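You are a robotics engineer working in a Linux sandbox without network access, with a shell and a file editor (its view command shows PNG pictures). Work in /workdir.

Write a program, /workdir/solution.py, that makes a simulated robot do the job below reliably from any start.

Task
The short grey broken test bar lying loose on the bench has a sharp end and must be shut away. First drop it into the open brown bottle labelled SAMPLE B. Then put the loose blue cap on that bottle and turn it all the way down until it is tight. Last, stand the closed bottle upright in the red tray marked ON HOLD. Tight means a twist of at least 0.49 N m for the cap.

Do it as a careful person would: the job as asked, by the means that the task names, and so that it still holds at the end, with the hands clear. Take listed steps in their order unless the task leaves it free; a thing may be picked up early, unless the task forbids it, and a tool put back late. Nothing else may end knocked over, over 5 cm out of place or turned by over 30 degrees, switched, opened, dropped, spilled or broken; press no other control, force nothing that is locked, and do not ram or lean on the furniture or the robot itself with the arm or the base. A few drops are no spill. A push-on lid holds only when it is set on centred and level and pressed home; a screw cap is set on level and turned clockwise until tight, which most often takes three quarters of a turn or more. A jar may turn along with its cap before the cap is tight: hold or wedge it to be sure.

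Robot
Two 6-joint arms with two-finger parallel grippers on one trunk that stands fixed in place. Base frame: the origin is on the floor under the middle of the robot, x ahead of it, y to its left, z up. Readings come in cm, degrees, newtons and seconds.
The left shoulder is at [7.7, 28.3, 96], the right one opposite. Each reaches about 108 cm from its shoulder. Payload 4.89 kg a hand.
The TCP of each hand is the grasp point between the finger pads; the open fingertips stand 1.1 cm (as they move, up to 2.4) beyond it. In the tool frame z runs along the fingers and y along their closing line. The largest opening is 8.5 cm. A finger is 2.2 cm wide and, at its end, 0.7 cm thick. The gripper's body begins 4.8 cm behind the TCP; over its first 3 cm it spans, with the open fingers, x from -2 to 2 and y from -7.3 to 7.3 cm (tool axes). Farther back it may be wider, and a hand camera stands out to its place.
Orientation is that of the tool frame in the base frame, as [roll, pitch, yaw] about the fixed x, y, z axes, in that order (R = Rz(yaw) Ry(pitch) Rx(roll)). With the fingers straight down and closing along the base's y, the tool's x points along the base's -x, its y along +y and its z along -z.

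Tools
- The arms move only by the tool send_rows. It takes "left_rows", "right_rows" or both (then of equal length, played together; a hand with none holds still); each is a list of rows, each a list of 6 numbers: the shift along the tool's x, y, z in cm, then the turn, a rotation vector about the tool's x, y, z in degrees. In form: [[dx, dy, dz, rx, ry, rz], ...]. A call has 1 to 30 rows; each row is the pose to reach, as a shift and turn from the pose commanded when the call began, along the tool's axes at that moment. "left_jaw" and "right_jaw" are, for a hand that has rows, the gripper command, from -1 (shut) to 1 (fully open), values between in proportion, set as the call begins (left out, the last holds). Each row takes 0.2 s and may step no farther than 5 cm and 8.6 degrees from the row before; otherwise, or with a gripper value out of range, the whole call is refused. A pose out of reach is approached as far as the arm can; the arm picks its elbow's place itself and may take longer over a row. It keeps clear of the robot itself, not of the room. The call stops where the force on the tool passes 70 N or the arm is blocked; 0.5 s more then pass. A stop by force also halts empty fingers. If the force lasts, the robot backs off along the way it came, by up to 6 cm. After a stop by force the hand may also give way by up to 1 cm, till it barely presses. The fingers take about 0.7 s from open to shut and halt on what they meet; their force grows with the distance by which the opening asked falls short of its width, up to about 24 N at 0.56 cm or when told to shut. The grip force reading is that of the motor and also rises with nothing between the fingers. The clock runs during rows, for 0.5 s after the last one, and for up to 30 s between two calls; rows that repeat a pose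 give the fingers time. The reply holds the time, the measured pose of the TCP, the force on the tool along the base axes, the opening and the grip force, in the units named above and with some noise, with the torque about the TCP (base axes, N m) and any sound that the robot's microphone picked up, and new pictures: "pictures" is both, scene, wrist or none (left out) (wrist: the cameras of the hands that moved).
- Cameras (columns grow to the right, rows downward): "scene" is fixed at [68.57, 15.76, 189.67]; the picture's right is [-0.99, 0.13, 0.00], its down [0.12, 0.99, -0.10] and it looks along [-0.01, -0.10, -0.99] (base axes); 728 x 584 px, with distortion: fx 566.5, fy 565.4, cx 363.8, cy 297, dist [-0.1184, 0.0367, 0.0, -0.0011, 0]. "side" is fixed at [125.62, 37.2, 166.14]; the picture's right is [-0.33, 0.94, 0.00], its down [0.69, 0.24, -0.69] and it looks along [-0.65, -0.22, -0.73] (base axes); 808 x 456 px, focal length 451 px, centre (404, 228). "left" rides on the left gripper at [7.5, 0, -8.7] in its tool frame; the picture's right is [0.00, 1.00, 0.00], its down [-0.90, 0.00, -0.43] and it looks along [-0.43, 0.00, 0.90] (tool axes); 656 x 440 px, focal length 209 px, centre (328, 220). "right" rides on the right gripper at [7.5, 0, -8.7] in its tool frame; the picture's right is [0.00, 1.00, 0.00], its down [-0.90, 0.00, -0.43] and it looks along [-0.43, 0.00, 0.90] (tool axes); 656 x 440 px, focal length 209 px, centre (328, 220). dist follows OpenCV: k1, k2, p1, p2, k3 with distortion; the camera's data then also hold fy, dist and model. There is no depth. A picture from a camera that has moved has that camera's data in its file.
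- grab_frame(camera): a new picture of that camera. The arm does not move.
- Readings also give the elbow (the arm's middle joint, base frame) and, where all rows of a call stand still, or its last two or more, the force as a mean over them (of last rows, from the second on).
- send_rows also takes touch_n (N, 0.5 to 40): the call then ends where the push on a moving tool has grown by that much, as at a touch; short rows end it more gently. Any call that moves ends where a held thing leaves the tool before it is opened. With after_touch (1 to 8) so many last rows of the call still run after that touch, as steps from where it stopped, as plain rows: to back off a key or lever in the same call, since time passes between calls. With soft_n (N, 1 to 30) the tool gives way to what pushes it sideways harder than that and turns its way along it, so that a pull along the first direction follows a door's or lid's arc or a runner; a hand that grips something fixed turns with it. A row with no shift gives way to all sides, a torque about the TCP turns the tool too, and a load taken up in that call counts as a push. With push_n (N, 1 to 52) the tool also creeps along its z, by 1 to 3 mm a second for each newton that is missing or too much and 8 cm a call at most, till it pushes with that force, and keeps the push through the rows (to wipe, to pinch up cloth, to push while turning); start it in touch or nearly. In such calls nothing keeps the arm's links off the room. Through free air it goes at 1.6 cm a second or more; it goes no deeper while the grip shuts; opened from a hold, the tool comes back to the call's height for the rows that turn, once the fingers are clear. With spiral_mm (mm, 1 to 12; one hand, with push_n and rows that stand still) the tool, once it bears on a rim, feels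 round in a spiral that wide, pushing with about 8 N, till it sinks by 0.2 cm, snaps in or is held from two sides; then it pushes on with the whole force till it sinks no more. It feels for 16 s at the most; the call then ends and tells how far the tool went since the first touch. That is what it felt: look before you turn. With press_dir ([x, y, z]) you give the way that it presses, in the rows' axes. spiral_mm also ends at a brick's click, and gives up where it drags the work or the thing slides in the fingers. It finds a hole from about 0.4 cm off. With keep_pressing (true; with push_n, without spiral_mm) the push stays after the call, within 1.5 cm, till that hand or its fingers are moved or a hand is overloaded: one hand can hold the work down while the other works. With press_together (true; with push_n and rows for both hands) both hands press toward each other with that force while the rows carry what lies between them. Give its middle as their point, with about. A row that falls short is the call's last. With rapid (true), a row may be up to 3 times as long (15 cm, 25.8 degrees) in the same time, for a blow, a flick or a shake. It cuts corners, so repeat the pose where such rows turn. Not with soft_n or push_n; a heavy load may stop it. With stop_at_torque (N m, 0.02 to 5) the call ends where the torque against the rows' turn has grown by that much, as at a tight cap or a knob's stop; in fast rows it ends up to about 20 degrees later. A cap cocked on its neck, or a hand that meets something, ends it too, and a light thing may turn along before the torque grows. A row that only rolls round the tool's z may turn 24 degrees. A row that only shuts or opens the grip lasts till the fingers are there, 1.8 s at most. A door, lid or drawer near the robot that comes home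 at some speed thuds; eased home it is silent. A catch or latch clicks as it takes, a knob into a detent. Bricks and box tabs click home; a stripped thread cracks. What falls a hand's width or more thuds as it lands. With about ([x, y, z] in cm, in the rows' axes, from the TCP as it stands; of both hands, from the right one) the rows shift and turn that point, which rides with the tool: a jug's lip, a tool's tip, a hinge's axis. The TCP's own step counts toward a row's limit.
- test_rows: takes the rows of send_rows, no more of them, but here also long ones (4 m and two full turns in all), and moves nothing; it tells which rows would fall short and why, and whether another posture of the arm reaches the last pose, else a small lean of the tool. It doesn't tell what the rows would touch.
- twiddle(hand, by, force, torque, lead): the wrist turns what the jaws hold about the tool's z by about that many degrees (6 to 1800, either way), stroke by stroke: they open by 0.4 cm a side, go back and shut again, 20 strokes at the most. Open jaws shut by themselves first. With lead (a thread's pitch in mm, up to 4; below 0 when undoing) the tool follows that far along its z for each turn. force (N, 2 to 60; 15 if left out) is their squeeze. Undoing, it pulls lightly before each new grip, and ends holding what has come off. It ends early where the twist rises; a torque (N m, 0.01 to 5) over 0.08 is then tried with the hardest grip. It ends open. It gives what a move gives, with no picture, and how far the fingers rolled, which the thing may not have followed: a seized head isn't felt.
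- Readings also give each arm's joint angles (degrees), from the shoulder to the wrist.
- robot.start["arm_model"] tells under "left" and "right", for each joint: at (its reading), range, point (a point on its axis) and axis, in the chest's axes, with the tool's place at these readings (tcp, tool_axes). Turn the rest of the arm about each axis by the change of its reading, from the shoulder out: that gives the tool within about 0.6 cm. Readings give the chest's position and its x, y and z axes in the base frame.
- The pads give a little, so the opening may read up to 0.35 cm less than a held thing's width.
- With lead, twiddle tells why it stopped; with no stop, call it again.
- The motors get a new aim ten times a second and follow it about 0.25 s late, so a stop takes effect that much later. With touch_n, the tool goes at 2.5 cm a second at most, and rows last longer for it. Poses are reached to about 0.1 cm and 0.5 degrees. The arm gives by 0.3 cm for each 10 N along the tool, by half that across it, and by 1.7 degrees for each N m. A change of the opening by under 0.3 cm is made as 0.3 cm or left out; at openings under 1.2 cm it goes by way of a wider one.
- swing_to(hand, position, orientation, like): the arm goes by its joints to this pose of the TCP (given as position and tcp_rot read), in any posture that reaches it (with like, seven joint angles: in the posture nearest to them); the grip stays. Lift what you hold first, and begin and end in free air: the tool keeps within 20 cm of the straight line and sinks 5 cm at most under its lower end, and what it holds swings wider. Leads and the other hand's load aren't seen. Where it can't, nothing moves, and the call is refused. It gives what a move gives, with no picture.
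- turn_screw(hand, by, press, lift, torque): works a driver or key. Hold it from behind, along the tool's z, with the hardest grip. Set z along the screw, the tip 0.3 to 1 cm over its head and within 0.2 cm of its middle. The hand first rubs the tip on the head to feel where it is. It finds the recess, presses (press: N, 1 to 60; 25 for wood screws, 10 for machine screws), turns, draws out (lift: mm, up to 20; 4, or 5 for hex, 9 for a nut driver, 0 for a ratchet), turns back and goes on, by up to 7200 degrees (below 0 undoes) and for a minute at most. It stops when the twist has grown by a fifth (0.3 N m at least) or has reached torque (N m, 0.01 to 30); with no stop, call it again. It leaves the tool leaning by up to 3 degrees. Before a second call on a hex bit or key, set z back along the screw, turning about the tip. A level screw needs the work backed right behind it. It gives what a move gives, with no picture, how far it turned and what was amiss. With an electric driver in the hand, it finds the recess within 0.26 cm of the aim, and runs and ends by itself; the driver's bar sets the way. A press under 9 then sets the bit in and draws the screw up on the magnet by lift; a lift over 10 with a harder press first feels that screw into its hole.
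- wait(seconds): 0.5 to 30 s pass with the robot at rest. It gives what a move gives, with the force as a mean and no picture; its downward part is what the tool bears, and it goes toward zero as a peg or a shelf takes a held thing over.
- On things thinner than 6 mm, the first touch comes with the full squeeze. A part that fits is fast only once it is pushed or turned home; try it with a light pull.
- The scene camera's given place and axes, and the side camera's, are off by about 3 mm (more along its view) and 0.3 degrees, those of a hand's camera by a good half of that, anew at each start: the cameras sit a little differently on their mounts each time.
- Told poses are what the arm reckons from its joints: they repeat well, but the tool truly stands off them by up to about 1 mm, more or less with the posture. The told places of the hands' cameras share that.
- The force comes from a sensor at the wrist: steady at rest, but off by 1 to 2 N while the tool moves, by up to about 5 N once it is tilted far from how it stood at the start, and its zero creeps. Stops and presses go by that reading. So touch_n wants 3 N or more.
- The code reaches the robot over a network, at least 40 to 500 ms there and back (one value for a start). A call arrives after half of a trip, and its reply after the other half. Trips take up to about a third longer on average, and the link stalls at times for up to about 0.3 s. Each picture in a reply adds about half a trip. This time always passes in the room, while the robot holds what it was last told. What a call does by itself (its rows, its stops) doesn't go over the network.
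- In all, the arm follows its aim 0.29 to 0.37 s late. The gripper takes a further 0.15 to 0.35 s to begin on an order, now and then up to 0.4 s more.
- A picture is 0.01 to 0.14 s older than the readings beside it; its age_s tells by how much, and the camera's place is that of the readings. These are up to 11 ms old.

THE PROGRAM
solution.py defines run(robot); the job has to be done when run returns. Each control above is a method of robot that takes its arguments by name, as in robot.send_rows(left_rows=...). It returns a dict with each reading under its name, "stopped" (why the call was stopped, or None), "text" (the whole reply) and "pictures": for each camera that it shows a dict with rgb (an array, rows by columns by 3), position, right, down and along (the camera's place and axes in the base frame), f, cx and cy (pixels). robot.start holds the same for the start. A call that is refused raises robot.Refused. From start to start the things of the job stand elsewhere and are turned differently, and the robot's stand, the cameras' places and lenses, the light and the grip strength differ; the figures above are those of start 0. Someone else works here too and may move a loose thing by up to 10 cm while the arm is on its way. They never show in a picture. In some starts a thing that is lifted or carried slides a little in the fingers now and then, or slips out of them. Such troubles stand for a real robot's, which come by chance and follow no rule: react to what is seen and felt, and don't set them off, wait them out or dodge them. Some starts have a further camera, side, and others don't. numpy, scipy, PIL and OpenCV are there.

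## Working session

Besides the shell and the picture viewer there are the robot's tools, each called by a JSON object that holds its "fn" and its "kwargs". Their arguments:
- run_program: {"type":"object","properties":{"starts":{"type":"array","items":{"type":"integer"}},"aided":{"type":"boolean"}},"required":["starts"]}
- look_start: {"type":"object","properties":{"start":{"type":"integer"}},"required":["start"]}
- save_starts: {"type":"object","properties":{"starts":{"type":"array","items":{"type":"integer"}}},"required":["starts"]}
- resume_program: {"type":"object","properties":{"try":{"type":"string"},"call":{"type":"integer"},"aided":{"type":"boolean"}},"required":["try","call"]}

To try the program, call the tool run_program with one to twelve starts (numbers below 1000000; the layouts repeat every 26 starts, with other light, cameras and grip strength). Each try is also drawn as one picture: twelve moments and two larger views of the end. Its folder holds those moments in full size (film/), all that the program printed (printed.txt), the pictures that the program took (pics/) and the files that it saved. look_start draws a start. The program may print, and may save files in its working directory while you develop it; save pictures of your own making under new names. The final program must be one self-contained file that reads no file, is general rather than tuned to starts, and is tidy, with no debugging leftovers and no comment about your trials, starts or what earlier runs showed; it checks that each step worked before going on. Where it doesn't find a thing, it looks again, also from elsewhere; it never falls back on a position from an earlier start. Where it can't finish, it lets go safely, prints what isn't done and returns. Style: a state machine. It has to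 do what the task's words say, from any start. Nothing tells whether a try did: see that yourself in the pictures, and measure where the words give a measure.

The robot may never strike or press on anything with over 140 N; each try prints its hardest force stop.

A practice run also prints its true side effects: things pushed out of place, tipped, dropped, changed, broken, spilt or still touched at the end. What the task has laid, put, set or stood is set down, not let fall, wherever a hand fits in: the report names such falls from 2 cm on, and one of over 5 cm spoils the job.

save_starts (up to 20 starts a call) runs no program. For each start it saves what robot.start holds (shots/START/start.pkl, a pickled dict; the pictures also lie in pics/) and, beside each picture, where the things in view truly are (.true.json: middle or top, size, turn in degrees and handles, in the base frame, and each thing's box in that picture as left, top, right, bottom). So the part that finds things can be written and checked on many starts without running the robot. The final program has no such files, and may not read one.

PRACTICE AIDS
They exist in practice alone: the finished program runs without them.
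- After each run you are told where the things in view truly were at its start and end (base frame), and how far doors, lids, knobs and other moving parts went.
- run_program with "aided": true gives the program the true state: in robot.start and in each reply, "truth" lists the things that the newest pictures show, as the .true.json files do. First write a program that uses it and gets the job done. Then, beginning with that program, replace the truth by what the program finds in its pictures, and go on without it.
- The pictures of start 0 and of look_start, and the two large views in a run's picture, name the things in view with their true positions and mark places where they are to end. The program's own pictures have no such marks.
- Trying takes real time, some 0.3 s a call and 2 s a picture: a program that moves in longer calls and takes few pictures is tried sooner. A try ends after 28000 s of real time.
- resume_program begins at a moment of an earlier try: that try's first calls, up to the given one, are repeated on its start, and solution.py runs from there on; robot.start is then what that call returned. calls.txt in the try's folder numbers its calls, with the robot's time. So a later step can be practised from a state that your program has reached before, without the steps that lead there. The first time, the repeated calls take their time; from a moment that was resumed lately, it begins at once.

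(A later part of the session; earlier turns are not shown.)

```bash
cd /workdir && cat src/a_geometry.py
```

```text
"""Shut the broken test bar in the sample bottle, cap it tightly and stand it in the red tray.

A state machine (class Job) drives the work. Things are found by fitting their outlines to
the pictures, and every move is checked against a sphere model of the arms beforehand.
Units: cm, degrees, N, N m; places are in the base frame.
"""
import collections
import enum
import functools
import itertools

import cv2
import numpy as np
from scipy.spatial.distance import cdist
from scipy.spatial.transform import Rotation

BENCH = 80.0                         # height of the bench top
FARTHEST = 112.0                     # no hand gets to anything farther ahead
OPEN = 8.5                           # the widest opening of the fingers
UP = np.array([0.0, 0.0, 1.0])

# Round things: (distance along the axis from the broad or open end, radius).
BOTTLE = ((0.0, 3.45), (0.3, 3.5), (8.9, 3.5), (11.6, 1.8), (13.6, 1.8))
CAPPED = BOTTLE[:4] + ((11.65, 2.33), (14.2, 2.33))
CAP = ((0.0, 2.33), (2.6, 2.33))
BAR = ((0.0, 0.75), (6.1, 0.75), (6.7, 0.5), (8.3, 0.46), (9.9, 0.3))
TRAY = (16.0, 14.0, 3.0)             # length, width, height
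KINDS = {BOTTLE: "bottle", CAPPED: "bottle", CAP: "cap", BAR: "bar"}
MOUTH = BOTTLE[-1][0]
CAP_HEIGHT = CAP[-1][0]
BAR_LENGTH = BAR[-1][0]
CAP_SEAT = 12.0                      # height of the cap's rim over the bottle's foot before it is turned


# ---------------------------------------------------------------- geometry

def sin(degrees):
    return np.sin(np.radians(degrees))


def cos(degrees):
    return np.cos(np.radians(degrees))


def unit(v):
    return np.asarray(v, float) / np.linalg.norm(v)


def heading(azimuth):
    return np.array([cos(azimuth), sin(azimuth), 0.0])


def azimuth_of(v):
    return float(np.degrees(np.arctan2(v[1], v[0])))


def wrap(degrees):
    return (degrees + 180.0) % 360.0 - 180.0


def apart(a, b):
    """Distance between two places as seen from above."""
    return float(np.hypot(a[0] - b[0], a[1] - b[1]))


def turn(axis, degrees):
    return Rotation.from_rotvec(np.asarray(axis, float) * degrees, degrees=True).as_matrix()


def tool_axes(azimuth, lean=0.0, roll=0.0):
    """Fingers lean from straight down toward the azimuth; at roll 0 the camera is underneath."""
    return Rotation.from_euler("ZYZ", [azimuth, 180.0 - lean, roll], degrees=True).as_matrix()


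def fingertip(opening):
    """How far the fingertips stand beyond the TCP."""
    return np.sqrt(5.5 ** 2 - (opening / 2 - 0.6) ** 2) - 3.05


def chain(a, b, radius, count):
    """A row of spheres (x, y, z, radius) from a to b."""
    return np.c_[np.linspace(a, b, count), np.full(count, radius)]


def placed(spheres, position, axes):
    return np.c_[spheres[:, :3] @ axes.T + position, spheres[:, 3]]


class Round:
    """A solid of revolution: its profile, the middle of its first end and its axis."""

    def __init__(self, profile, base, axis):
        self.profile, self.base, self.axis = profile, np.asarray(base, float), unit(axis)
        self.length = profile[-1][0]
        self.radius = max(r for _, r in profile)
        self.middle = self.at(self.length / 2)
        self.upright = self.axis[2] > 0.7
        self.lying_down = abs(self.axis[2]) <= 0.7
        self.kind = KINDS[profile]
        self.lowest = min(self.at(s)[2] - r * np.hypot(*self.axis[:2]) for s, r in profile)

    @classmethod
    def standing(cls, profile, x, y, floor=0.0):
        return cls(profile, [x, y, BENCH + floor], UP)

    @classmethod
    def lying(cls, profile, x, y, azimuth, floor=0.0):
        axis = heading(azimuth)
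        middle = np.array([x, y, BENCH + floor + max(r for _, r in profile)])
        return cls(profile, middle - axis * profile[-1][0] / 2, axis)

    def at(self, distance):
        return self.base + self.axis * distance

    def moved(self, position, axes):
        return Round(self.profile, axes @ self.base + position, axes @ self.axis)

    def reversed(self):
        return Round(self.profile, self.at(self.length), -self.axis)

    def seen_from(self, position, axes):
        return self.moved(-axes.T @ position, axes.T)

    def pieces(self):
        """Convex point sets whose union is the solid."""
        side = np.cross(self.axis, UP) if abs(self.axis[2]) < 0.7 else np.cross([1.0, 0, 0], self.axis)
        side = unit(side)
        angles = np.arange(0, 360, 7.5)[:, None]
        circle = cos(angles) * side + sin(angles) * np.cross(self.axis, side)
        rings = [self.at(s) + r * circle for s, r in self.profile]
        return [np.vstack([a, (a + b) / 2, b]) for a, b in zip(rings, rings[1:])]

    def spheres(self):
        """A thin shell of spheres that follows the surface, or one row of them if slender."""
        if self.radius < 1:
            return chain(self.at(0.5), self.at(self.length - 0.5), self.radius, 9)
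        points = np.vstack([piece[::4] for piece in self.pieces()])
        return np.c_[points, np.zeros(len(points))]

    def distance(self, points):
        rel = points - self.base
        along = rel @ self.axis
        out = np.linalg.norm(rel - along[:, None] * self.axis, axis=1)
        best = np.full(len(points), np.inf)
        stations = np.array(self.profile)
        for (s0, r0), (s1, r1) in zip(stations, stations[1:]):
            t = ((along - s0) * (s1 - s0) + (out - r0) * (r1 - r0)) / ((s1 - s0) ** 2 + (r1 - r0) ** 2)
            t = np.clip(t, 0, 1)
            best = np.minimum(best, np.hypot(along - s0 - t * (s1 - s0),
                                             np.maximum(out - r0 - t * (r1 - r0), 0)))
        within = (along > 0) & (along < self.length) & (out < np.interp(along, *stations.T))
        return np.where(within, 0.0, best)


def bar_over(bottle, depth):
    """The bar, tip down, that far inside the bottle's mouth."""
    return Round(BAR, bottle.at(MOUTH + BAR_LENGTH - depth), -bottle.axis)


def cap_over(bottle, height):
    """The cap with its rim at that height over the bottle's foot."""
    return Round(CAP, bottle.at(height), bottle.axis)


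class Tray:
    FLOOR = 0.4
    CORNER = 1.0

    def __init__(self, x, y, azimuth):
        self.middle, self.azimuth = np.array([x, y, BENCH]), azimuth
        self.axes = turn(UP, azimuth)

    def pieces(self):
        angles = np.arange(4.5, 360, 9.0)
        arcs = np.c_[cos(angles), sin(angles)]
        rim = np.sign(arcs) * (np.array(TRAY[:2]) / 2 - self.CORNER) + arcs * self.CORNER
        rim = np.vstack([rim, (rim + np.roll(rim, 1, axis=0)) / 2])
        points = np.vstack([np.c_[rim, np.full(len(rim), z)] for z in (0.0, TRAY[2])])
        return [points @ self.axes.T + self.middle]

    def inset(self, points):
        """How far inside the outer wall the points lie, seen from above; below 0 outside."""
        over = np.abs((np.asarray(points) - self.middle) @ self.axes)[..., :2] - np.array(TRAY[:2]) / 2
        return -np.linalg.norm(np.maximum(over, 0), axis=-1) - np.minimum(over.max(axis=-1), 0)

    def distance(self, points):
        to_wall = np.maximum(np.abs(self.inset(points) - 0.2) - 0.2, 0)
        return np.hypot(to_wall, np.maximum(points[:, 2] - BENCH - TRAY[2], 0))


# ---------------------------------------------------------------- the arms

@functools.lru_cache(maxsize=None)
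def gripper_spheres(opening):
    """The gripper with its camera as spheres in the tool frame."""
    half, tip = opening / 2, fingertip(opening)
    elbow = (5.7 + 0.09 * opening, -6.3 - 0.27 * opening)
    parts = [chain((0, 0, -13.5), (0, 0, -25.5), 3.8, 5),
             chain((8.05, 0, -9.95), (8.05, 0, -9.95), 1.9, 1),
             chain((6, 0, -11), (4, 0, -12), 0.6, 2)]
    parts += [chain(heading(a) * 2.7 - UP * 11.2, heading(a) * 2.7 - UP * 13, 1.1, 2) for a in range(0, 360, 45)]
    for y in (-1, 1):
        parts.append(chain((-4.5, 0.7 * y, -9.5), (-4.5, 0.7 * y, -10.9), 1.45, 2))
        for x in (-1, 1):
            parts += [chain((0.55 * x, (half + 0.5) * y, tip - 0.5), (0.55 * x, (half + 0.6) * y, tip - 3.5), 0.58, 4),
                      chain((0.7 * x, (half + 2.3) * y, tip - 5), (0.7 * x, elbow[0] * y, elbow[1]), 0.85, 4),
                      chain((1.1 * x, (half + 1.1) * y, tip - 4.8), (1.1 * x, 1.6 * y, -7.3), 0.85, 4),
                      chain((0.95 * x, 0.8 * y, -5.8), (0.95 * x, 3.2 * y, -8.6), 1.05, 3)]
    return np.vstack(parts)


class Arm:
    """Closed-form kinematics of one arm with its elbow up and its wrist ahead of the forearm."""

    LOW = np.array([-165.0, -90.0, 10.0, -60.0, 30.0, -169.0])
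    HIGH = np.array([165.0, 108.0, 155.0, 255.0, 135.0, 169.0])

    def __init__(self, model, chest):
        point, axis = np.array(model["point"]), np.array(model["axis"])
        self.base = point[0] + chest
        self.side = -np.sign(axis[0][2])                  # +1 for the left arm
        across = axis[1]

        def span(a, b):
            return np.linalg.norm(np.cross(point[b] - point[a], across))

        self.upper, self.fore = span(1, 3), span(3, 4)
        self.offset = (point[5] - point[0]) @ across
        self.wrist = (point[6] - point[5]) @ axis[5] * self.side
        self.hand = (np.array(model["tcp"]) - point[5]) @ np.array(model["tool_axes"])[2]

    def joints(self, position, axes):
        """The six joint angles for a pose, or None where it is out of easy reach."""
        z = axes[:, 2]
        rel = position - self.hand * z - self.base
        spread = np.hypot(rel[0], rel[1])
        if spread < 2 * abs(self.offset):
            return None
        plane = azimuth_of(rel) - np.degrees(np.arcsin(self.offset / spread))
        ahead, across = heading(plane), heading(plane + 90)
        link = np.array([-z[2] * across[1], z[2] * across[0], z[0] * across[1] - z[1] * across[0]])
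        link /= np.linalg.norm(link) + 1e-9
        rel = rel - self.wrist * link
        out, up = rel @ ahead, rel[2]
        bend = (out ** 2 + up ** 2 - self.upper ** 2 - self.fore ** 2) / (2 * self.upper * self.fore)
        if abs(bend) > 1:
            return None
        elbow = np.arccos(bend)
        shoulder = np.arctan2(out, up) - np.arctan2(self.fore * np.sin(elbow), self.upper + self.fore * bend)
        q = np.degrees([np.radians(-self.side * plane), shoulder, elbow,
                        shoulder + elbow + np.arctan2(link[2], link @ ahead),
                        np.arccos(np.clip(-self.side * z @ across, -1, 1)),
                        -self.side * np.arctan2(link @ axes[:, 1], -link @ axes[:, 0])])
        return q if np.all(q >= self.LOW) and np.all(q <= self.HIGH) else None

    def frames(self, q):
        plane = -self.side * q[0]
        ahead, across = heading(plane), heading(plane + 90)
        rise = q[3] - q[1] - q[2]
        link = cos(rise) * ahead + sin(rise) * UP
        z = sin(q[4]) * (sin(rise) * ahead - cos(rise) * UP) - self.side * cos(q[4]) * across
        sideways = np.cross(link, z)
        x = -cos(q[5]) * link - self.side * sin(q[5]) * sideways
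        return ahead, across, link, np.c_[x, np.cross(z, x), z]

    def axes(self, q):
        return self.frames(q)[3]

    def link_spheres(self, q):
        ahead, across, link, _ = self.frames(q)
        inward = across * self.offset
        elbow = self.base + self.upper * (sin(q[1]) * ahead + cos(q[1]) * UP)
        wrist = elbow + self.fore * (sin(q[1] + q[2]) * ahead + cos(q[1] + q[2]) * UP)
        return np.vstack([chain(self.base + inward, elbow + inward, 6.0, 7),
                          chain(elbow, wrist, 4.5, 10),
                          chain(wrist - 0.15 * inward, wrist + inward, 4.2, 5),
                          chain(wrist + inward - 2 * link, wrist + inward + self.wrist * link, 4.2, 4)])
```

```bash
cd /workdir && cat src/b_vision.py
```

```text
# ---------------------------------------------------------------- seeing

def blur(image, sigma):
    return cv2.GaussianBlur(image, (0, 0), sigma)


def disc(radius):
    size = 2 * int(round(radius)) + 1
    return cv2.getStructuringElement(cv2.MORPH_ELLIPSE, (size, size))


def sample(image, uv, outside=0.0):
    """Bilinear values of an image at pixel places of shape (rows, columns, 2)."""
    return cv2.remap(image, uv.astype(np.float32), None, cv2.INTER_LINEAR,
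                     borderMode=cv2.BORDER_CONSTANT, borderValue=outside)


class View:
    """One picture with its camera and the colour measures by which things stand out."""

    def __init__(self, picture, robot_spheres=None):
        self.picture = picture
        self.position = np.asarray(picture["position"], float)
        self.axes = np.array([picture["right"], picture["down"], picture["along"]], float)
        self.rgb = rgb = blur(np.asarray(picture["rgb"], np.float32), 0.5)
        r, g, b = np.moveaxis(np.log(rgb + 14), 2, 0)
        grey = np.sqrt(rgb.mean(axis=2) + 5)
        self.light = (r + g + b) / 3
        self.red = r - g
        self.blue = b - (r + g) / 2
        blue_level = np.minimum(self.blue, 0.4) / 0.3
        dark_level = -grey / np.percentile(grey, 70)
        self.scarlet = r - g - np.maximum(g - b, 0)
        self.cues = {"red": np.minimum(self.scarlet, 0.5) / 0.35, "blue": blue_level,
                     "dark": dark_level / 0.35, "grey": -dark_level / 0.14,
                     "dark or blue": np.maximum(dark_level / 0.35, np.median(dark_level) / 0.35 + blue_level)}
        self.free = np.ones(grey.shape, np.float32)
        if robot_spheres is not None:
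            self.hide(robot_spheres)
        self._blurred = {}

    def project(self, points):
        local = (np.asarray(points, float) - self.position) @ self.axes.T
        depth = np.maximum(local[..., 2], 0.5)
        x, y = np.clip(local[..., 0] / depth, -4, 4), np.clip(local[..., 1] / depth, -4, 4)
        if self.picture.get("dist") is not None:
            k1, k2, p1, p2, k3 = self.picture["dist"]
            r2 = np.minimum(x * x + y * y, 1.3)
            gain = 1 + k1 * r2 + k2 * r2 ** 2 + k3 * r2 ** 3
            x, y = (x * gain + 2 * p1 * x * y + p2 * (r2 + 2 * x * x),
                    y * gain + p1 * (r2 + 2 * y * y) + 2 * p2 * x * y)
        f = self.picture["f"]
        return np.stack([self.picture["cx"] - 0.5 + f * x,
                         self.picture["cy"] - 0.5 + (self.picture.get("fy") or f) * y], axis=-1)

    def hide(self, spheres):
        """Mark the pixels that the robot covers."""
        depth = (spheres[:, :3] - self.position) @ self.axes[2]
        ahead = depth > spheres[:, 3] + 1.5
        for (u, v), radius, d in zip(self.project(spheres[ahead, :3]), spheres[ahead, 3], depth[ahead]):
            cv2.circle(self.free, (int(u), int(v)), int(self.picture["f"] * (radius * 1.1 + 0.1) / d) + 2, 0.0, -1)

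    def cover(self, thing):
        """Mark the pixels that a thing covers."""
        self.free[cv2.dilate(self.mask(thing), disc(2)) > 0] = 0.0

    def cue(self, name, sigma):
        if (name, sigma) not in self._blurred:
            self._blurred[name, sigma] = blur(self.cues[name].astype(np.float32), sigma)
        return self._blurred[name, sigma]

    def outline(self, pieces):
        """Pixels on a solid's outline, their outward normals and the nearest model points."""
        flat = [self.project(piece) for piece in pieces]
        every = np.vstack(flat)
        corner = every.min(axis=0)
        zoom = 240 / max((every.max(axis=0) - corner).max(), 1)
        canvas = np.zeros((252, 252), np.uint8)
        for piece in flat:
            hull = cv2.convexHull(np.round(((piece - corner) * zoom + 5) * 16).astype(np.int32))
            cv2.fillConvexPoly(canvas, hull, 1, shift=4)
        contour = max(cv2.findContours(canvas, cv2.RETR_EXTERNAL, cv2.CHAIN_APPROX_NONE)[0], key=len)
        contour = contour[:, 0].astype(float)
        contour = sum(np.roll(contour, k, axis=0) for k in range(-2, 3)) / 5
        tangent = np.roll(contour, -3, axis=0) - np.roll(contour, 3, axis=0)
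        run = np.cumsum(np.linalg.norm(tangent, axis=1))
        pick = np.searchsorted(run, np.linspace(0, run[-1], 110, endpoint=False))
        normals = tangent[pick, ::-1] * [-1, 1]
        normals /= np.linalg.norm(normals, axis=1, keepdims=True) + 1e-9
        pixels = (contour[pick] - 5) / zoom + corner
        nearest = np.linalg.norm(pixels[:, None] - every[None], axis=2).argmin(axis=1)
        return pixels, normals, nearest

    def contrast(self, cue, sigma, pixels, normals):
        """How much stronger the cue is just inside the outline than just outside, and where that shows."""
        reach = max(1.3, 1.3 * sigma) * normals
        image = self.cue(cue, sigma)
        shows = sample(self.free, pixels - reach) * sample(self.free, pixels + reach) > 0.99
        steps = (sample(image, pixels - reach) - sample(image, pixels + reach)) * shows
        return np.abs(steps) if cue == "grey" else steps, shows

    def support(self, thing, cue):
        """The share of the visible outline that lies on a real edge, and the share that is visible."""
        pixels, normals, _ = self.outline(thing.pieces())
        steps, shows = self.contrast(cue, 0.6, pixels + normals * np.array([-0.7, 0, 0.7])[:, None, None], normals)
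        shows = shows[1]
        good = np.clip(steps.max(axis=0) / 0.4, 0, 1)
        return float(good[shows].mean()) if shows.any() else 0.0, float(shows.mean())

    def mask(self, thing):
        mask = np.zeros(self.free.shape, np.uint8)
        for piece in thing.pieces():
            cv2.fillConvexPoly(mask, cv2.convexHull(np.round(self.project(piece)).astype(np.int32)), 1)
        return mask

    def inside(self, thing, image):
        """The values of an image within a solid's outline."""
        return image[(cv2.erode(self.mask(thing), disc(1)) > 0) & (self.free > 0)]


def fit(view, make, cue, guess, spans):
    """Search within guess +- spans for the parameters whose solid make(*parameters) best fits the edges."""
    best, spans = np.array(guess, float), np.array(spans, float)
    per_axis = {2: 25, 3: 11}[len(best)]
    for _ in range(8):
        pieces = make(*best).pieces()
        pixels, normals, nearest = view.outline(pieces)
        here = view.project(np.vstack(pieces)[nearest])
        nudged = [np.vstack(make(*(best + 0.02 * row)).pieces()) for row in np.diag(spans)]
        slopes = np.array([(view.project(points[nearest]) - here) / 0.02 for points in nudged])
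        sweep = np.percentile(np.abs((slopes * normals).sum(axis=2)), 90, axis=1)
        counts = np.clip(np.ceil(sweep / 0.15) * 2 + 1, 3, per_axis).astype(int)
        pitch = (2 * sweep / (counts - 1)).max()
        sigma = min((0.6, 1.2, 2.0, 3.2, 5.0), key=lambda s: abs(s - 0.6 * pitch))
        grid = np.array(list(itertools.product(*[np.linspace(-1, 1, n) for n in counts])))
        steps, _ = view.contrast(cue, sigma, pixels + np.tensordot(grid, slopes, 1), normals)
        score = np.tanh(np.maximum(steps, -0.1)).mean(axis=1) - 1e-4 * (grid ** 2).sum(axis=1)
        best = best + grid[score.argmax()] * spans
        if pitch < 0.2:
            break
        spans = spans * np.minimum(3.0 / (counts - 1), 0.6)
    return make(*best)


class Plan:
    """The space in front of the robot as a grid seen from above."""

    CELL = 0.25
    ORIGIN = np.array([40.0, -75.0])
    XY = ORIGIN + CELL * np.stack(np.meshgrid(np.arange(360), np.arange(600)), axis=-1)

    def __init__(self, view):
        self.view = view
        self._pixels = {}

    def layer(self, image, height):
        """A picture's values laid out on the level plane at that height over the bench."""
        if height not in self._pixels:
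            plane = np.dstack([self.XY, np.full(self.XY.shape[:2], BENCH + height)])
            self._pixels[height] = self.view.project(plane)
        return sample(image.astype(np.float32), self._pixels[height])

    @classmethod
    def read(cls, grid, points):
        cells = np.round((np.asarray(points)[..., :2] - cls.ORIGIN) / cls.CELL).astype(int)
        return grid[np.clip(cells[..., 1], 0, grid.shape[0] - 1), np.clip(cells[..., 0], 0, grid.shape[1] - 1)]

    @classmethod
    def distances(cls, mask):
        """For each cell, how far the nearest cell of the mask is."""
        return cv2.distanceTransform((~mask).astype(np.uint8), cv2.DIST_L2, 5) * cls.CELL

    @classmethod
    def patches(cls, mask, least, most):
        """The places of the cells of each connected patch whose area lies in the range."""
        count, labels, stats, _ = cv2.connectedComponentsWithStats(mask.astype(np.uint8))
        return [cls.XY[labels == k] for k in range(1, count) if least < stats[k, 4] * cls.CELL ** 2 < most]

    @classmethod
    def peaks(cls, score, least, count, spacing):
        score = score.copy()
        for _ in range(count):
            cell = np.unravel_index(score.argmax(), score.shape)
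            if score[cell] < least:
                return
            yield cell
            cv2.circle(score, (int(cell[1]), int(cell[0])), int(spacing / cls.CELL), -1.0, -1)


class Bench:
    """Where the bench top is, what is bare on it and where coloured clutter stands."""

    CLUTTER_HEIGHT = 3.2

    def __init__(self, plan, tray):
        self.plan = plan
        seen = plan.layer(plan.view.free, 0) > 0.99
        inset = tray.inset(np.dstack([Plan.XY, np.zeros(seen.shape)]))
        self.bare = seen & (inset < -2) & (inset > -14)
        light, red, blue = self.tints(plan)
        plain = seen & (np.abs(light) < 0.3) & (np.abs(red) < 0.035) & (np.abs(blue) < 0.05)
        plain = cv2.morphologyEx(plain.astype(np.uint8), cv2.MORPH_OPEN, disc(5))
        _, labels = cv2.connectedComponents(plain)
        self.bare = labels == np.bincount(labels[self.bare & (plain > 0)], minlength=2).argmax()
        top = np.zeros_like(plain)
        cv2.fillConvexPoly(top, cv2.convexHull(cv2.findNonZero(self.bare.astype(np.uint8))), 1)
        self.to_edge = Plan.distances(top == 0)
        self.to_marks = Plan.distances(~self.bare)
        self.coloured = (top > 0) & seen & ((np.abs(red) > 0.16) | (np.abs(blue) > 0.2))
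        self.to_clutter = Plan.distances(self.coloured)

    def colour(self, plan):
        """The brightness, redness and blueness of the bare top in a picture."""
        view = plan.view
        shown = self.bare & (plan.layer(view.free, 0) > 0.99)
        return np.array([np.median(plan.layer(image, 0)[shown]) if shown.any() else 0.0
                         for image in (view.light, view.red, view.blue)])

    def tints(self, plan):
        view = plan.view
        return [blur(plan.layer(image, 0), 2) - level
                for image, level in zip((view.light, view.red, view.blue), self.colour(plan))]

    def discount(self, things):
        """Take the things of the job out of the clutter."""
        own = sum(self.plan.layer(self.plan.view.mask(thing), 0) for thing in things)
        self.coloured &= cv2.dilate(own, disc(7)) == 0
        rest = cv2.morphologyEx(self.coloured.astype(np.uint8), cv2.MORPH_OPEN, disc(2))
        self.to_clutter = Plan.distances(rest > 0)

    def distance(self, points):
        return np.hypot(Plan.read(self.to_clutter, points), np.maximum(points[:, 2] - BENCH - self.CLUTTER_HEIGHT, 0))


def best_of(view, things, cue, accept, least):
    """Of the fitted candidates, the one whose outline is best borne out, if well enough."""
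    rated = [(view.support(thing, cue), thing) for thing in things if accept(thing)]
    rated = [(share, thing) for (share, visible), thing in rated if share > least and visible > 0.55]
    return max(rated, key=lambda pair: pair[0])[1] if rated else None


def share(values):
    return float(np.mean(values)) if len(values) else 0.0


def find_tray(plan):
    view, found = plan.view, []
    mask = cv2.morphologyEx(plan.layer(view.scarlet > 0.25, 1.5), cv2.MORPH_CLOSE, disc(3)) > 0.5
    for cells in Plan.patches(mask, 90, 420):
        (x, y), _, angle = cv2.minAreaRect(cells.astype(np.float32))
        found += [fit(view, Tray, "red", (x, y, angle + quarter), (2.5, 2.5, 8)) for quarter in (0, 90)]
    return best_of(view, found, "red", lambda t: share(view.inside(t, view.scarlet) > 0.22) > 0.5, 0.6)


def fit_standing(view, profile, cue, near, reach, floor=0.0):
    return fit(view, lambda x, y: Round.standing(profile, x, y, floor), cue, near[:2], (reach, reach))


def fit_lying(view, profile, cue, near, azimuth, reach, swing, floor=0.0):
    return fit(view, lambda x, y, a: Round.lying(profile, x, y, a, floor), cue,
               (near[0], near[1], azimuth), (reach, reach, swing))


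def fit_cap(view, places, reach):
    """The cap near one of the places, standing or on its side."""
    def accept(cap):
        return share(view.inside(cap, view.blue) > 0.18) > 0.75

    standing = [fit_standing(view, CAP, "blue", near, reach) for near in places]
    lying = (fit_lying(view, CAP, "blue", near, a, reach, 30) for near in places for a in (0, 60, 120))
    return best_of(view, standing, "blue", accept, 0.95) or best_of(view, [*standing, *lying], "blue", accept, 0.75)


def find_cap(plan, bench):
    mask = (plan.layer(plan.view.blue - bench.colour(plan)[2] > 0.2, 1.5) > 0.5) & (bench.to_edge > 0)
    return fit_cap(plan.view, [cells.mean(axis=0) for cells in Plan.patches(mask, 7, 48)], 1.5)


def find_bottle(plan, bench, profile):
    """The bottle, standing unless it fits clearly better lying."""
    view = plan.view
    cue = "dark or blue" if profile is CAPPED else "dark"
    level = bench.colour(plan)[0]
    dark, blue = view.light < level - 0.55, view.blue > 0.18
    shade = np.maximum(np.clip((level - view.light - 0.3) / 0.5, 0, 1), blue) * view.free

    def blobs(heights, count):
        """Places over which the picture is shaded at these heights, and more so than round about."""
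        layers = [plan.layer(shade, height) for height in heights]
        score = sum(blur(layer, 1.6 / Plan.CELL) - 0.7 * blur(layer, 5 / Plan.CELL) for layer in layers) / len(heights)
        return [Plan.XY[cell] for cell in Plan.peaks(score * (bench.to_edge > 0.5), 0.2, count, 4)]

    def accept(bottle):
        return share(view.inside(bottle, dark)) > 0.2 and share(view.inside(bottle, dark | blue)) > 0.45

    standing = [fit_standing(view, profile, cue, near, 3.0) for near in blobs((1.5, 7, 12), 12)]
    lying = (fit_lying(view, profile, cue, near + 1.5 * heading(a)[:2], a, 3, 25)
             for near in blobs((3.5,), 6) for a in range(0, 360, 45))
    return best_of(view, standing, cue, accept, 0.82) or best_of(view, [*standing, *lying], cue, accept, 0.68)


def bar_shading(along, out):
    """The look of the lying bar, a bright core between dark rims, and the ground that counts with it."""
    radius = np.interp(along, *np.array(BAR).T)
    ground = (along > -1) & (along < BAR_LENGTH + 1) & (np.abs(out) < 1.6)
    shade = 0.5 * np.exp(-(out / (0.45 * radius)) ** 2) - np.exp(-((np.abs(out) - 0.85 * radius) / 0.2) ** 2)
    shade *= (along > 0) & (along < BAR_LENGTH)
    shade = (shade - shade[ground].mean()) * ground
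    return (shade / np.linalg.norm(shade)).astype(np.float32), ground.astype(np.float32)


def match_bar(view, near, azimuth, reach, swing):
    """The lying bar that best explains the shading near a place, and how well it does (up to 1)."""
    along, out = (a.ravel() for a in np.meshgrid(np.linspace(-0.9, BAR_LENGTH + 0.9, 40), np.linspace(-1.5, 1.5, 21)))
    shade, _ = bar_shading(along, out)
    best, spans = np.array([near[0], near[1], azimuth]), np.array([reach, reach, swing], float)
    grid = np.array(list(itertools.product(np.linspace(-1, 1, 9), np.linspace(-1, 1, 9), np.linspace(-1, 1, 5))))
    for _ in range(4):
        trials = best + grid * spans
        middles = np.c_[trials[:, :2], np.full(len(trials), BENCH + BAR[0][1])]
        axes = np.c_[cos(trials[:, 2]), sin(trials[:, 2]), np.zeros(len(trials))]
        sides = np.cross(axes, middles - view.position)
        sides /= np.linalg.norm(sides, axis=1, keepdims=True)
        pixels = view.project(middles[:, None] + axes[:, None] * (along - BAR_LENGTH / 2)[:, None]
                              + sides[:, None] * out[:, None])
        shows = sample(view.free, pixels) > 0.99
        values = sample(view.cue("grey", 0.6), pixels)
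        values = (values - (values * shows).sum(axis=1, keepdims=True) / (shows.sum(axis=1, keepdims=True) + 1e-6)) * shows
        scores = values @ shade / np.sqrt((values ** 2).sum(axis=1) + 0.05 * len(shade))
        best, spans = trials[scores.argmax()], spans * 0.4
    return float(scores.max()), Round.lying(BAR, *best)


def find_bar(plan, bench):
    view = plan.view
    light = plan.layer(view.light, BAR[0][1])
    light -= blur(light, 5)
    x, y = np.meshgrid(*[np.arange(-26, 27) * Plan.CELL] * 2)
    azimuths, matches = range(0, 360, 6), []
    for azimuth in azimuths:
        shade, ground = bar_shading(x * cos(azimuth) + y * sin(azimuth) + BAR_LENGTH / 2,
                                    y * cos(azimuth) - x * sin(azimuth))
        energy = cv2.filter2D(light * light, -1, ground)
        matches.append(cv2.filter2D(light, -1, shade) / np.sqrt(np.abs(energy) + 0.5))
    matches = np.array(matches)
    usable = (bench.to_edge > 0.5) & (plan.layer(view.free, 0) > 0.99) & (Plan.XY[..., 0] < FARTHEST)
    found = []
    for cell in Plan.peaks(matches.max(axis=0) * usable, 0.35, 4, 6):
        azimuth = azimuths[matches[:, cell[0], cell[1]].argmax()]
        found += [match_bar(view, Plan.XY[cell], azimuth + half, 1.2, 6) for half in (0, 180)]
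    found = [(score, bar) for score, bar in found if score > 0.47 and is_grey(view, bar, bench.colour(plan))]
    return max(found, key=lambda pair: pair[0])[1] if found else None


def is_grey(view, bar, colour):
    red, blue = view.inside(bar, view.red), view.inside(bar, view.blue)
    return share((np.abs(red - colour[1]) < 0.2) & (np.abs(blue - colour[2]) < 0.15)) > 0.7


def cue_for(thing):
    return {BOTTLE: "dark", CAPPED: "dark or blue", CAP: "blue", BAR: "grey"}[thing.profile]


def in_sight(view, thing):
    return view.support(thing, "dark")[1] > 0.35


def borne_out(view, thing, cue, least):
    good, visible = view.support(thing, cue)
    return good > least and visible > 0.25


def refit(view, thing, reach=1.8):
    """The thing as a picture shows it near its supposed place, or None if it is not there."""
    cue, floor = cue_for(thing), thing.lowest - BENCH
    if thing.profile is CAP:
        found = fit_cap(view, [thing.middle], reach)
        return found and right_way_round(view, found if found.axis @ thing.axis > -0.1 else found.reversed())
    if thing.profile is BAR:
        score, found = match_bar(view, thing.middle, azimuth_of(thing.axis), reach, 10)
        if score < 0.35:
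            return None
        found = fit_lying(view, BAR, cue, found.middle, azimuth_of(found.axis), 0.25, 2)
    elif thing.lying_down:
        found = fit_lying(view, thing.profile, cue, thing.middle, azimuth_of(thing.axis), reach, 25, floor)
    else:
        found = fit_standing(view, thing.profile, cue, thing.base, reach, floor)
    return found if borne_out(view, found, cue, 0.6) else None


def triangulate(views, bottle):
    """The standing bottle from the bearings under which it shows; they are truer than the distances."""
    weights, total = np.zeros((2, 2)), np.zeros(2)
    for view in views:
        found = refit(view, bottle)
        if found:
            bearing = unit((found.base - view.position)[:2])
            weight = np.eye(2) - 0.95 * np.outer(bearing, bearing)
            weights, total = weights + weight, total + weight @ found.base[:2]
    return Round(bottle.profile, [*np.linalg.solve(weights, total), bottle.base[2]], UP) if weights.any() else None


def refit_tray(view, tray):
    found = fit(view, Tray, "red", (tray.middle[0], tray.middle[1], tray.azimuth), (1.8, 1.8, 6))
    return found if borne_out(view, found, "red", 0.7) else None


def find_held_bar(before, after, shift, bar, station, axes):
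    """The bar between the fingers, from what changed between two pictures while the hand made that shift.

    The bar may have slid along itself or along the fingers, or pivoted at the pads. None if it does not show.
    """
    change = blur(np.abs(before.rgb - after.rgb).max(axis=2), 0.6)
    free = before.free * after.free
    noise = 2.0 * np.median(change[free > 0]) + 1.0
    evidence = (np.clip((change - noise) / (noise + 6.0), 0, 1) - 0.4) * free
    along, across = (a.ravel() for a in np.meshgrid(np.linspace(0.1, BAR_LENGTH - 0.1, 30), [-0.75, 0.0, 0.75]))
    across = across * np.interp(along, *np.array(BAR).T)
    slide, out, pitch = (a.reshape(-1, 1) for a in np.meshgrid(
        np.arange(-1.0, 3.9, 0.2), np.arange(-0.6, 0.7, 0.15), np.arange(-45, 45.1, 1.5)))
    normal = np.cross(axes[:, 1], bar.axis)
    directions = cos(pitch) * bar.axis + sin(pitch) * normal
    bases = bar.at(station) + out * normal + (slide - station) * directions
    total = shown = 0.0
    for offset in (-shift, 0.0):
        sides = np.cross(directions, bases + offset - after.position)
        sides /= np.linalg.norm(sides, axis=1, keepdims=True)
        pixels = after.project((bases + offset)[:, None] + along[:, None] * directions[:, None]
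                               + across[:, None] * sides[:, None])
        total, shown = total + sample(evidence, pixels).sum(axis=1), shown + sample(free, pixels).sum(axis=1)
    best = np.argmax(total - (np.abs(slide) + 2 * np.abs(out) + 0.1 * np.abs(pitch)).ravel())
    return Round(BAR, bases[best], directions[best]) if total[best] > 0.25 * max(shown[best], 50) else None


def face(view, thing, station, radius):
    """The pixels of a disc across the thing's axis."""
    side = unit(np.cross(thing.axis, [0.6, 0.8, 0.0]))
    angles = np.arange(0, 360, 15)[:, None]
    rim = thing.at(station) + radius * (cos(angles) * side + sin(angles) * np.cross(thing.axis, side))
    mask = np.zeros(view.free.shape, np.uint8)
    cv2.fillConvexPoly(mask, np.round(view.project(rim)).astype(np.int32), 1)
    return (mask > 0) & (view.free > 0)


def shows_bar_inside(view, bottle):
    """Whether the bright end of the bar shows through the mouth."""
    mouth = face(view, bottle, MOUTH, 1.35)
    if not mouth.any():
        return False
    spot = cv2.erode(np.where(mouth, view.light, 0), disc(2)).max()
    surroundings = np.percentile(view.light[view.free > 0], 60)
    return spot > max(surroundings - 0.5, np.percentile(view.light[mouth], 25) + 0.6)


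def right_way_round(view, cap):
    """The cap with its open end where the picture shows it: the closed face is smooth, the hollow has edges."""
    facing = unit(view.position - cap.middle) @ cap.axis
    rows, columns = np.nonzero(face(view, cap, CAP_HEIGHT * (facing > 0), 1.9))
    if abs(facing) < 0.6 or len(rows) < 200:
        return cap
    shades, ramps = blur(view.light, 1.0)[rows, columns], np.c_[rows, columns, np.ones(len(rows))]
    hollow = np.std(shades - ramps @ np.linalg.lstsq(ramps, shades, rcond=None)[0]) > 0.08
    return cap.reversed() if hollow == (facing > 0) else cap


def wears_cap(view, bottle):
    return share(view.inside(cap_over(bottle, CAP_SEAT), view.blue) > 0.18) > 0.5
```

```bash
cd /workdir && cat src/c_motion.py
```

```text
# ---------------------------------------------------------------- moving

class Setback(Exception):
    """A step did not work; the message tells what was seen or felt."""


class Grip:
    """A way to take a round thing.

    The tool's z meets the thing's axis at `station`, `depth` beyond the TCP, and makes the angle
    `slant` with the way back along that axis. With `camera` 1 the camera is toward the first end.
    """

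    def __init__(self, station, slant, depth, width=0.0, opening=OPEN, stand_off=0.0, camera=1):
        self.station, self.slant, self.depth, self.camera = station, slant, depth, camera
        self.width, self.opening, self.stand_off = width, opening, stand_off

    def pose(self, thing, azimuth, back=0.0):
        """The tool's pose on the thing; it comes from above if that lies, else toward the azimuth."""
        inward = -UP if thing.lying_down else heading(azimuth)
        inward = unit(inward - (inward @ thing.axis) * thing.axis)
        z = sin(self.slant) * inward - cos(self.slant) * thing.axis
        x = -self.camera * (cos(self.slant) * inward + sin(self.slant) * thing.axis)
        return thing.at(self.station) - (self.depth + back) * z, np.c_[x, np.cross(z, x), z]


def bar_grip(slant, camera):
    """Close to the bar's centre of mass, with the fingertips just off the bench."""
    lean = abs(slant - 90)
    height = 0.15 + fingertip(1.5) * cos(lean) + 1.1 * sin(lean)
    return Grip(3.4, slant, (height - BAR[0][1]) / cos(lean), 1.55, 3.6, 6.0, camera)


def cap_grip(slant, camera=1):
    """With the fingertips just off the bench when the cap stands; at slant 90, from above when it lies."""
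    lean = min(slant, 180 - slant) % 90
    depth = (0.35 + fingertip(4.6) * cos(lean) + 1.1 * sin(lean) - CAP_HEIGHT / 2) / cos(lean)
    return Grip(CAP_HEIGHT / 2, slant, depth, 4.65, 6.4, 5.0, camera)


def bottle_grip(station, slant, camera=1):
    return Grip(station, slant, 0.5, 6.95, OPEN, 9.0, camera)


WOUND = 325          # clockwise turn that is left in a wrist that is wound back
DROP_GRIPS = [bar_grip(slant, -1) for slant in (100, 112)]
BAR_GRIPS = [bar_grip(slant, camera) for slant in (90, 70, 110, 55, 125) for camera in (-1, 1)]
SCREW_GRIP = cap_grip(0)
CAP_GRIPS = [cap_grip(slant, camera) for slant in (0, 25, 45, 90, 135) for camera in (1, -1)]
HOLD_GRIPS = [bottle_grip(5.6, 65), bottle_grip(5.2, 62)]
BOTTLE_GRIPS = [bottle_grip(7.0, 55), bottle_grip(7.3, 65), bottle_grip(7.0, 45)]
LYING_GRIPS = [bottle_grip(5.6, slant, camera) for slant in (90, 110) for camera in (1, -1)]


def line(start, end, step=2.5):
    """Poses along a straight way, without the first."""
    twist = Rotation.from_matrix(start[1].T @ end[1]).as_rotvec(degrees=True)
    count = int(np.ceil(max(np.linalg.norm(end[0] - start[0]) / step, np.linalg.norm(twist) / 7.0, 1)))
    return [(start[0] + (end[0] - start[0]) * t, start[1] @ turn(twist, t)) for t in np.arange(1, count + 1) / count]


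def shifted(pose, offset):
    return pose[0] + offset, pose[1]


def alike(pose, other, distance, degrees):
    angle = np.degrees(Rotation.from_matrix(pose[1].T @ other[1]).magnitude())
    return np.linalg.norm(pose[0] - other[0]) < distance and angle < degrees


def placing(load, target, axes):
    """The tool pose, turned as little as may be from these axes, that brings its load to the target."""
    axes = Rotation.from_rotvec(np.cross(axes @ load.axis, target.axis)).as_matrix() @ axes
    return target.middle - axes @ load.middle, axes


class Hand:
    """One arm with its gripper: its readings, what it holds and its basic moves."""

    def __init__(self, rig, name):
        self.rig, self.name = rig, name
        self.arm = Arm(rig.readings["arm_model"][name], np.array(rig.readings["chest position"]))
        self.rest = (self.arm.base + [34.0, 0.0, 19.0], tool_axes(0))
        self.grip = None                     # how the fingers are closed on something
        self.load = None                     # what they have lifted, in the tool frame
        self.camera_error = np.zeros(3)      # in the tool frame

    def reading(self, name):
        return np.array(self.rig.readings[f"{self.name}_{name}"], float)

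    @property
    def pose(self):
        return self.reading("position"), Rotation.from_euler("xyz", self.reading("tcp_rot"), degrees=True).as_matrix()

    @property
    def joints(self):
        return np.delete(self.reading("joint angles"), 2)

    @property
    def opening(self):
        return float(self.reading("gripper_width"))

    @property
    def other(self):
        return self.rig.right if self is self.rig.left else self.rig.left

    @property
    def carried(self):
        """The load in the base frame."""
        return self.load.moved(*self.pose)

    @property
    def roll_left(self):
        """How far the wrist can still turn clockwise."""
        return Arm.HIGH[5] + self.arm.side * self.joints[5]

    def spheres(self, pose=None, opening=None):
        """The gripper and the arm as spheres, now or at a pose; None if that is out of reach."""
        joints = self.joints if pose is None else self.arm.joints(*pose)
        if joints is None:
            return None
        gripper = gripper_spheres(round(opening or self.opening, 1))
        return np.vstack([placed(gripper, *(pose or self.pose)), self.arm.link_spheres(joints)])

    def downward(self, position, roll_left):
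        """The pose with the fingers straight down and that much clockwise turn left; None if out of reach."""
        joints = self.arm.joints(position, tool_axes(azimuth_of(position - self.arm.base)))
        if joints is None:
            return None
        joints[5] = self.arm.side * (roll_left - Arm.HIGH[5])
        return position, self.arm.axes(joints)

    def send(self, rows, opening=None, **options):
        """Play rows; return why the call stopped, or None."""
        if opening is not None:
            options[f"{self.name}_jaw"] = float(np.clip(2 * opening / OPEN - 1, -1, 1))
        options[f"{self.name}_rows"] = [[float(v) for v in row] for row in rows]
        stopped = self.rig.call("send_rows", **options)["stopped"]
        if self.load and "left the tool" in (stopped or ""):
            self.lose_hold()
        for hand in self.rig.hands:
            if hand.grip and hand.opening < hand.grip.width - 0.6:
                hand.lose_hold()
        return stopped

    def lose_hold(self):
        self.release()
        raise Setback(f"the {self.name} hand lost what it held")

    def follow(self, poses, opening=None, **options):
        """Run through the poses, in as many calls as it takes; return why that stopped, or None."""
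        poses = list(poses) + [poses[-1]]
        while poses:
            position, axes = self.pose
            poses[:1] = line(self.pose, poses[0], 4.5)
            rows = []
            while poses and len(rows) < 30 and (not rows or np.linalg.norm(rows[-1][3:]) < 110):
                aim = poses.pop(0)
                twist = Rotation.from_matrix(axes.T @ aim[1]).as_rotvec(degrees=True)
                rows.append(np.r_[axes.T @ (aim[0] - position), twist])
            stopped = self.send(rows, opening, **options)
            if stopped:
                return stopped
            if not alike(self.pose, aim, 1.5, 6.0):
                return "it fell short"
        return None

    def go(self, poses, opening=None):
        """Run through poses in free air."""
        stopped = self.follow(poses, opening)
        if stopped:
            raise Setback(f"the {self.name} arm did not get through: {stopped}")

    def move(self, pose):
        """Go straight to a pose and take out what error remains."""
        self.go(line(self.pose, pose))
        if not alike(self.pose, pose, 0.12, 1.0):
            self.go(line(self.pose, pose))

    def feel(self, pose, force=4.0):
        """Creep straight toward a pose; True if something is touched on the way."""
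        return bool(self.follow(line(self.pose, pose, 0.4), touch_n=force))

    def roll(self, degrees, step, **options):
        """Turn about the fingers' line, clockwise as seen along them."""
        angles = np.linspace(0, degrees, int(np.ceil(abs(degrees) / step)) + 1)[1:]
        stopped = len(angles) and self.send([[0, 0, 0, 0, 0, angle] for angle in angles], **options)
        if stopped:
            raise Setback(f"the {self.name} wrist did not get round: {stopped}")

    def set_fingers(self, opening):
        self.send([np.zeros(6)] * 5, opening)

    def close_on(self, grip):
        self.set_fingers(0.0)
        if abs(self.opening - grip.width) > 0.45:
            width = self.opening
            self.set_fingers(grip.opening)
            self.draw_back(grip.stand_off)
            raise Setback(f"the {self.name} fingers closed to {width:.1f} cm instead of {grip.width:.1f}")
        self.grip = grip

    def release(self):
        opening, self.grip, self.load = self.grip.opening, None, None
        self.set_fingers(opening)

    def let_go(self):
        """Open the fingers and draw them off along their own length."""
        distance = self.grip.stand_off
        self.release()
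        self.draw_back(distance)

    def draw_back(self, distance):
        self.go(line(self.pose, shifted(self.pose, -distance * self.pose[1][:, 2]), 1.5))


class Rig:
    """The robot with its newest readings."""

    def __init__(self, robot):
        self.robot = robot
        self.readings = dict(robot.start)
        self.fixed_cameras = [name for name in ("scene", "side") if name in robot.start["pictures"]]
        self.left, self.right = self.hands = Hand(self, "left"), Hand(self, "right")

    @property
    def carrier(self):
        """The hand that has a load, if any."""
        return next((hand for hand in self.hands if hand.load), None)

    @property
    def upper_first(self):
        return sorted(self.hands, key=lambda hand: -hand.pose[0][2])

    def call(self, control, **arguments):
        try:
            reply = getattr(self.robot, control)(**arguments)
        except self.robot.Refused as refusal:
            raise Setback(f"a call was refused: {refusal}") from None
        self.readings.update(reply)
        return reply

    def view(self, camera):
        view = View(self.call("grab_frame", camera=camera)["pictures"][camera])
        for hand in self.hands:
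            if hand.name == camera:
                view.position = view.position - hand.pose[1] @ hand.camera_error
        view.hide(np.vstack([hand.spheres() for hand in self.hands]))
        return view


class Room:
    """What is known to stand on the bench, and the ways through it."""

    NARROW, SAFE, AMPLE = 0.1, 1.2, 3.0

    def __init__(self):
        self.bench = self.tray = None
        self.things = {}
        self.least = self.SAFE       # the narrowest gap that a hand is sent through
        self.failed = []             # poses in which taking a thing did not work

    def gap(self, spheres, skip=None):
        """The distance from the spheres to the nearest thing on the bench."""
        solids = [self.bench, self.tray] + [thing for kind, thing in self.things.items() if kind != skip]
        return min([(solid.distance(spheres[:, :3]) - spheres[:, 3]).min() for solid in solids if solid] or [np.inf])

    def clearance(self, hand, pose, opening=None, load=None, skip=None, others=None, floor=0.0):
        """The narrowest gap round a hand at a pose; below 0 where it cannot be there."""
        spheres = hand.spheres(pose, opening)
        if spheres is None:
            return -np.inf
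        if load is not None:
            spheres = np.vstack([spheres, placed(load.spheres(), *pose)])
        if (spheres[:, 2] - spheres[:, 3]).min() < BENCH + floor - 0.1:
            return -np.inf
        others = hand.other.spheres() if others is None else others
        to_other = (cdist(spheres[:, :3], others[:, :3]) - spheres[:, 3:] - others[:, 3]).min()
        return min(self.gap(spheres, skip), to_other + 0.5)

    def way(self, hand, goal, opening=None):
        """Poses that lead up and across to over the goal, and those that lead down to it, clear of everything."""
        start, first, last = hand.pose, hand.joints, hand.arm.joints(*goal)
        if last is None:
            raise Setback(f"the {hand.name} hand cannot reach that far")
        width = max(hand.opening, opening or 0.0)
        if hand.load is None:
            margin, stride, heights = 2.5, 3.5, BENCH + np.array([23.0, 30.0, 17.0, 38.0, 11.0])
        else:
            grounded = start[0][2] - hand.carried.lowest + BENCH
            margin, stride = 1.3, 2.0
            heights = np.maximum(grounded + np.array([1.5, 3, 5, 8, 12, 17, 22, 28]), goal[0][2])

        def clearance(pose, floor=0.0):
            return self.clearance(hand, pose, width, hand.load, floor=floor)

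        leave, arrive = (min(margin, max(clearance(end), -1.0) - 0.2) for end in (start, goal))
        turns = Rotation.from_matrix([hand.arm.axes(q) for q in np.linspace(first, last, 25)])
        swing = 24 * np.degrees((turns[:-1].inv() * turns[1:]).magnitude().max())
        for height in heights:
            a, b = (np.r_[end[0][:2], max(end[0][2], height)] for end in (start, goal))
            count = int(np.ceil(max(swing / 6.0, np.linalg.norm(b - a) / stride, 1)))
            across = [(a + (b - a) * t, hand.arm.axes(first + (last - first) * t))
                      for t in np.arange(1, count + 1) / count]
            up, down = line(start, (a, start[1]), stride), line((b, goal[1]), goal)
            if (all(clearance(pose, 0.7) >= min(margin, max(leave, arrive) + 0.2) for pose in across)
                    and all(clearance(pose, -1.0) >= leave for pose in up)
                    and all(clearance(pose) >= arrive for pose in down)):
                return up + across, down
        raise Setback(f"there is no clear way for the {hand.name} hand")

    def travel(self, hand, goal, opening=None):
        over, down = self.way(hand, goal, opening)
        hand.go(over + down, opening)

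    def edge_away(self, hand):
        """Shift a hemmed-in hand a little toward where it has most room."""
        poses = [shifted(hand.pose, 3.0 * unit(way)) for way in itertools.product((0, -1, 1), repeat=3) if any(way)]
        best = max([hand.pose] + poses, key=lambda pose: min(self.clearance(hand, pose, load=hand.load), 8.0))
        hand.follow(line(hand.pose, best, 1.0))

    def approach(self, hand, grip, thing, skip=None, others=None, lift=0.0):
        """The merit of the best azimuth from which the hand can use the grip on the thing, and that azimuth."""
        straight = azimuth_of(thing.middle - hand.arm.base)
        if thing.lying_down:
            options = [(0.0, straight)]
        elif grip.slant == 0:
            poses = [(left, hand.downward(grip.pose(thing, 0)[0], left)) for left in range(WOUND, 0, -30)]
            options = [(0.003 * (WOUND - left), azimuth_of(-pose[1][:, 0])) for left, pose in poses if pose]
        else:
            options = [(0.012 * abs(swing), straight + swing) for swing in range(-75, 76, 15)]
        best = None
        for cost, azimuth in sorted(options, key=lambda option: option[0]):
            if best and best[0] >= self.AMPLE - cost:
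                break
            poses = [grip.pose(thing, azimuth, back) for back in (0.0, grip.stand_off / 2, grip.stand_off)]
            cost += 1.5 * sum(alike(poses[0], pose, 2.0, 20.0) for pose in self.failed)
            gap = self.AMPLE
            for pose in poses + [shifted(poses[0], UP * lift)]:
                if gap >= self.least:
                    gap = min(gap, self.clearance(hand, pose, grip.opening, skip=skip or thing.kind, others=others))
            if gap >= self.least and (best is None or gap - cost > best[0]):
                best = gap - cost, azimuth
        return best

    def free_places(self, kind, near, room):
        """Bare places with that much room to the other things, the nearest first."""
        places = Plan.XY[::12, ::12].reshape(-1, 2)
        places = places[(Plan.read(self.bench.to_marks, places) > 4.0) & (Plan.read(self.bench.to_edge, places) > 8.0)]
        places = places[np.argsort(np.linalg.norm(places - near[:2], axis=1))]
        return [(x, y) for x, y in places[:150] if self.gap(np.array([[x, y, BENCH + 1.0, 0.0]]), kind) > room]
```

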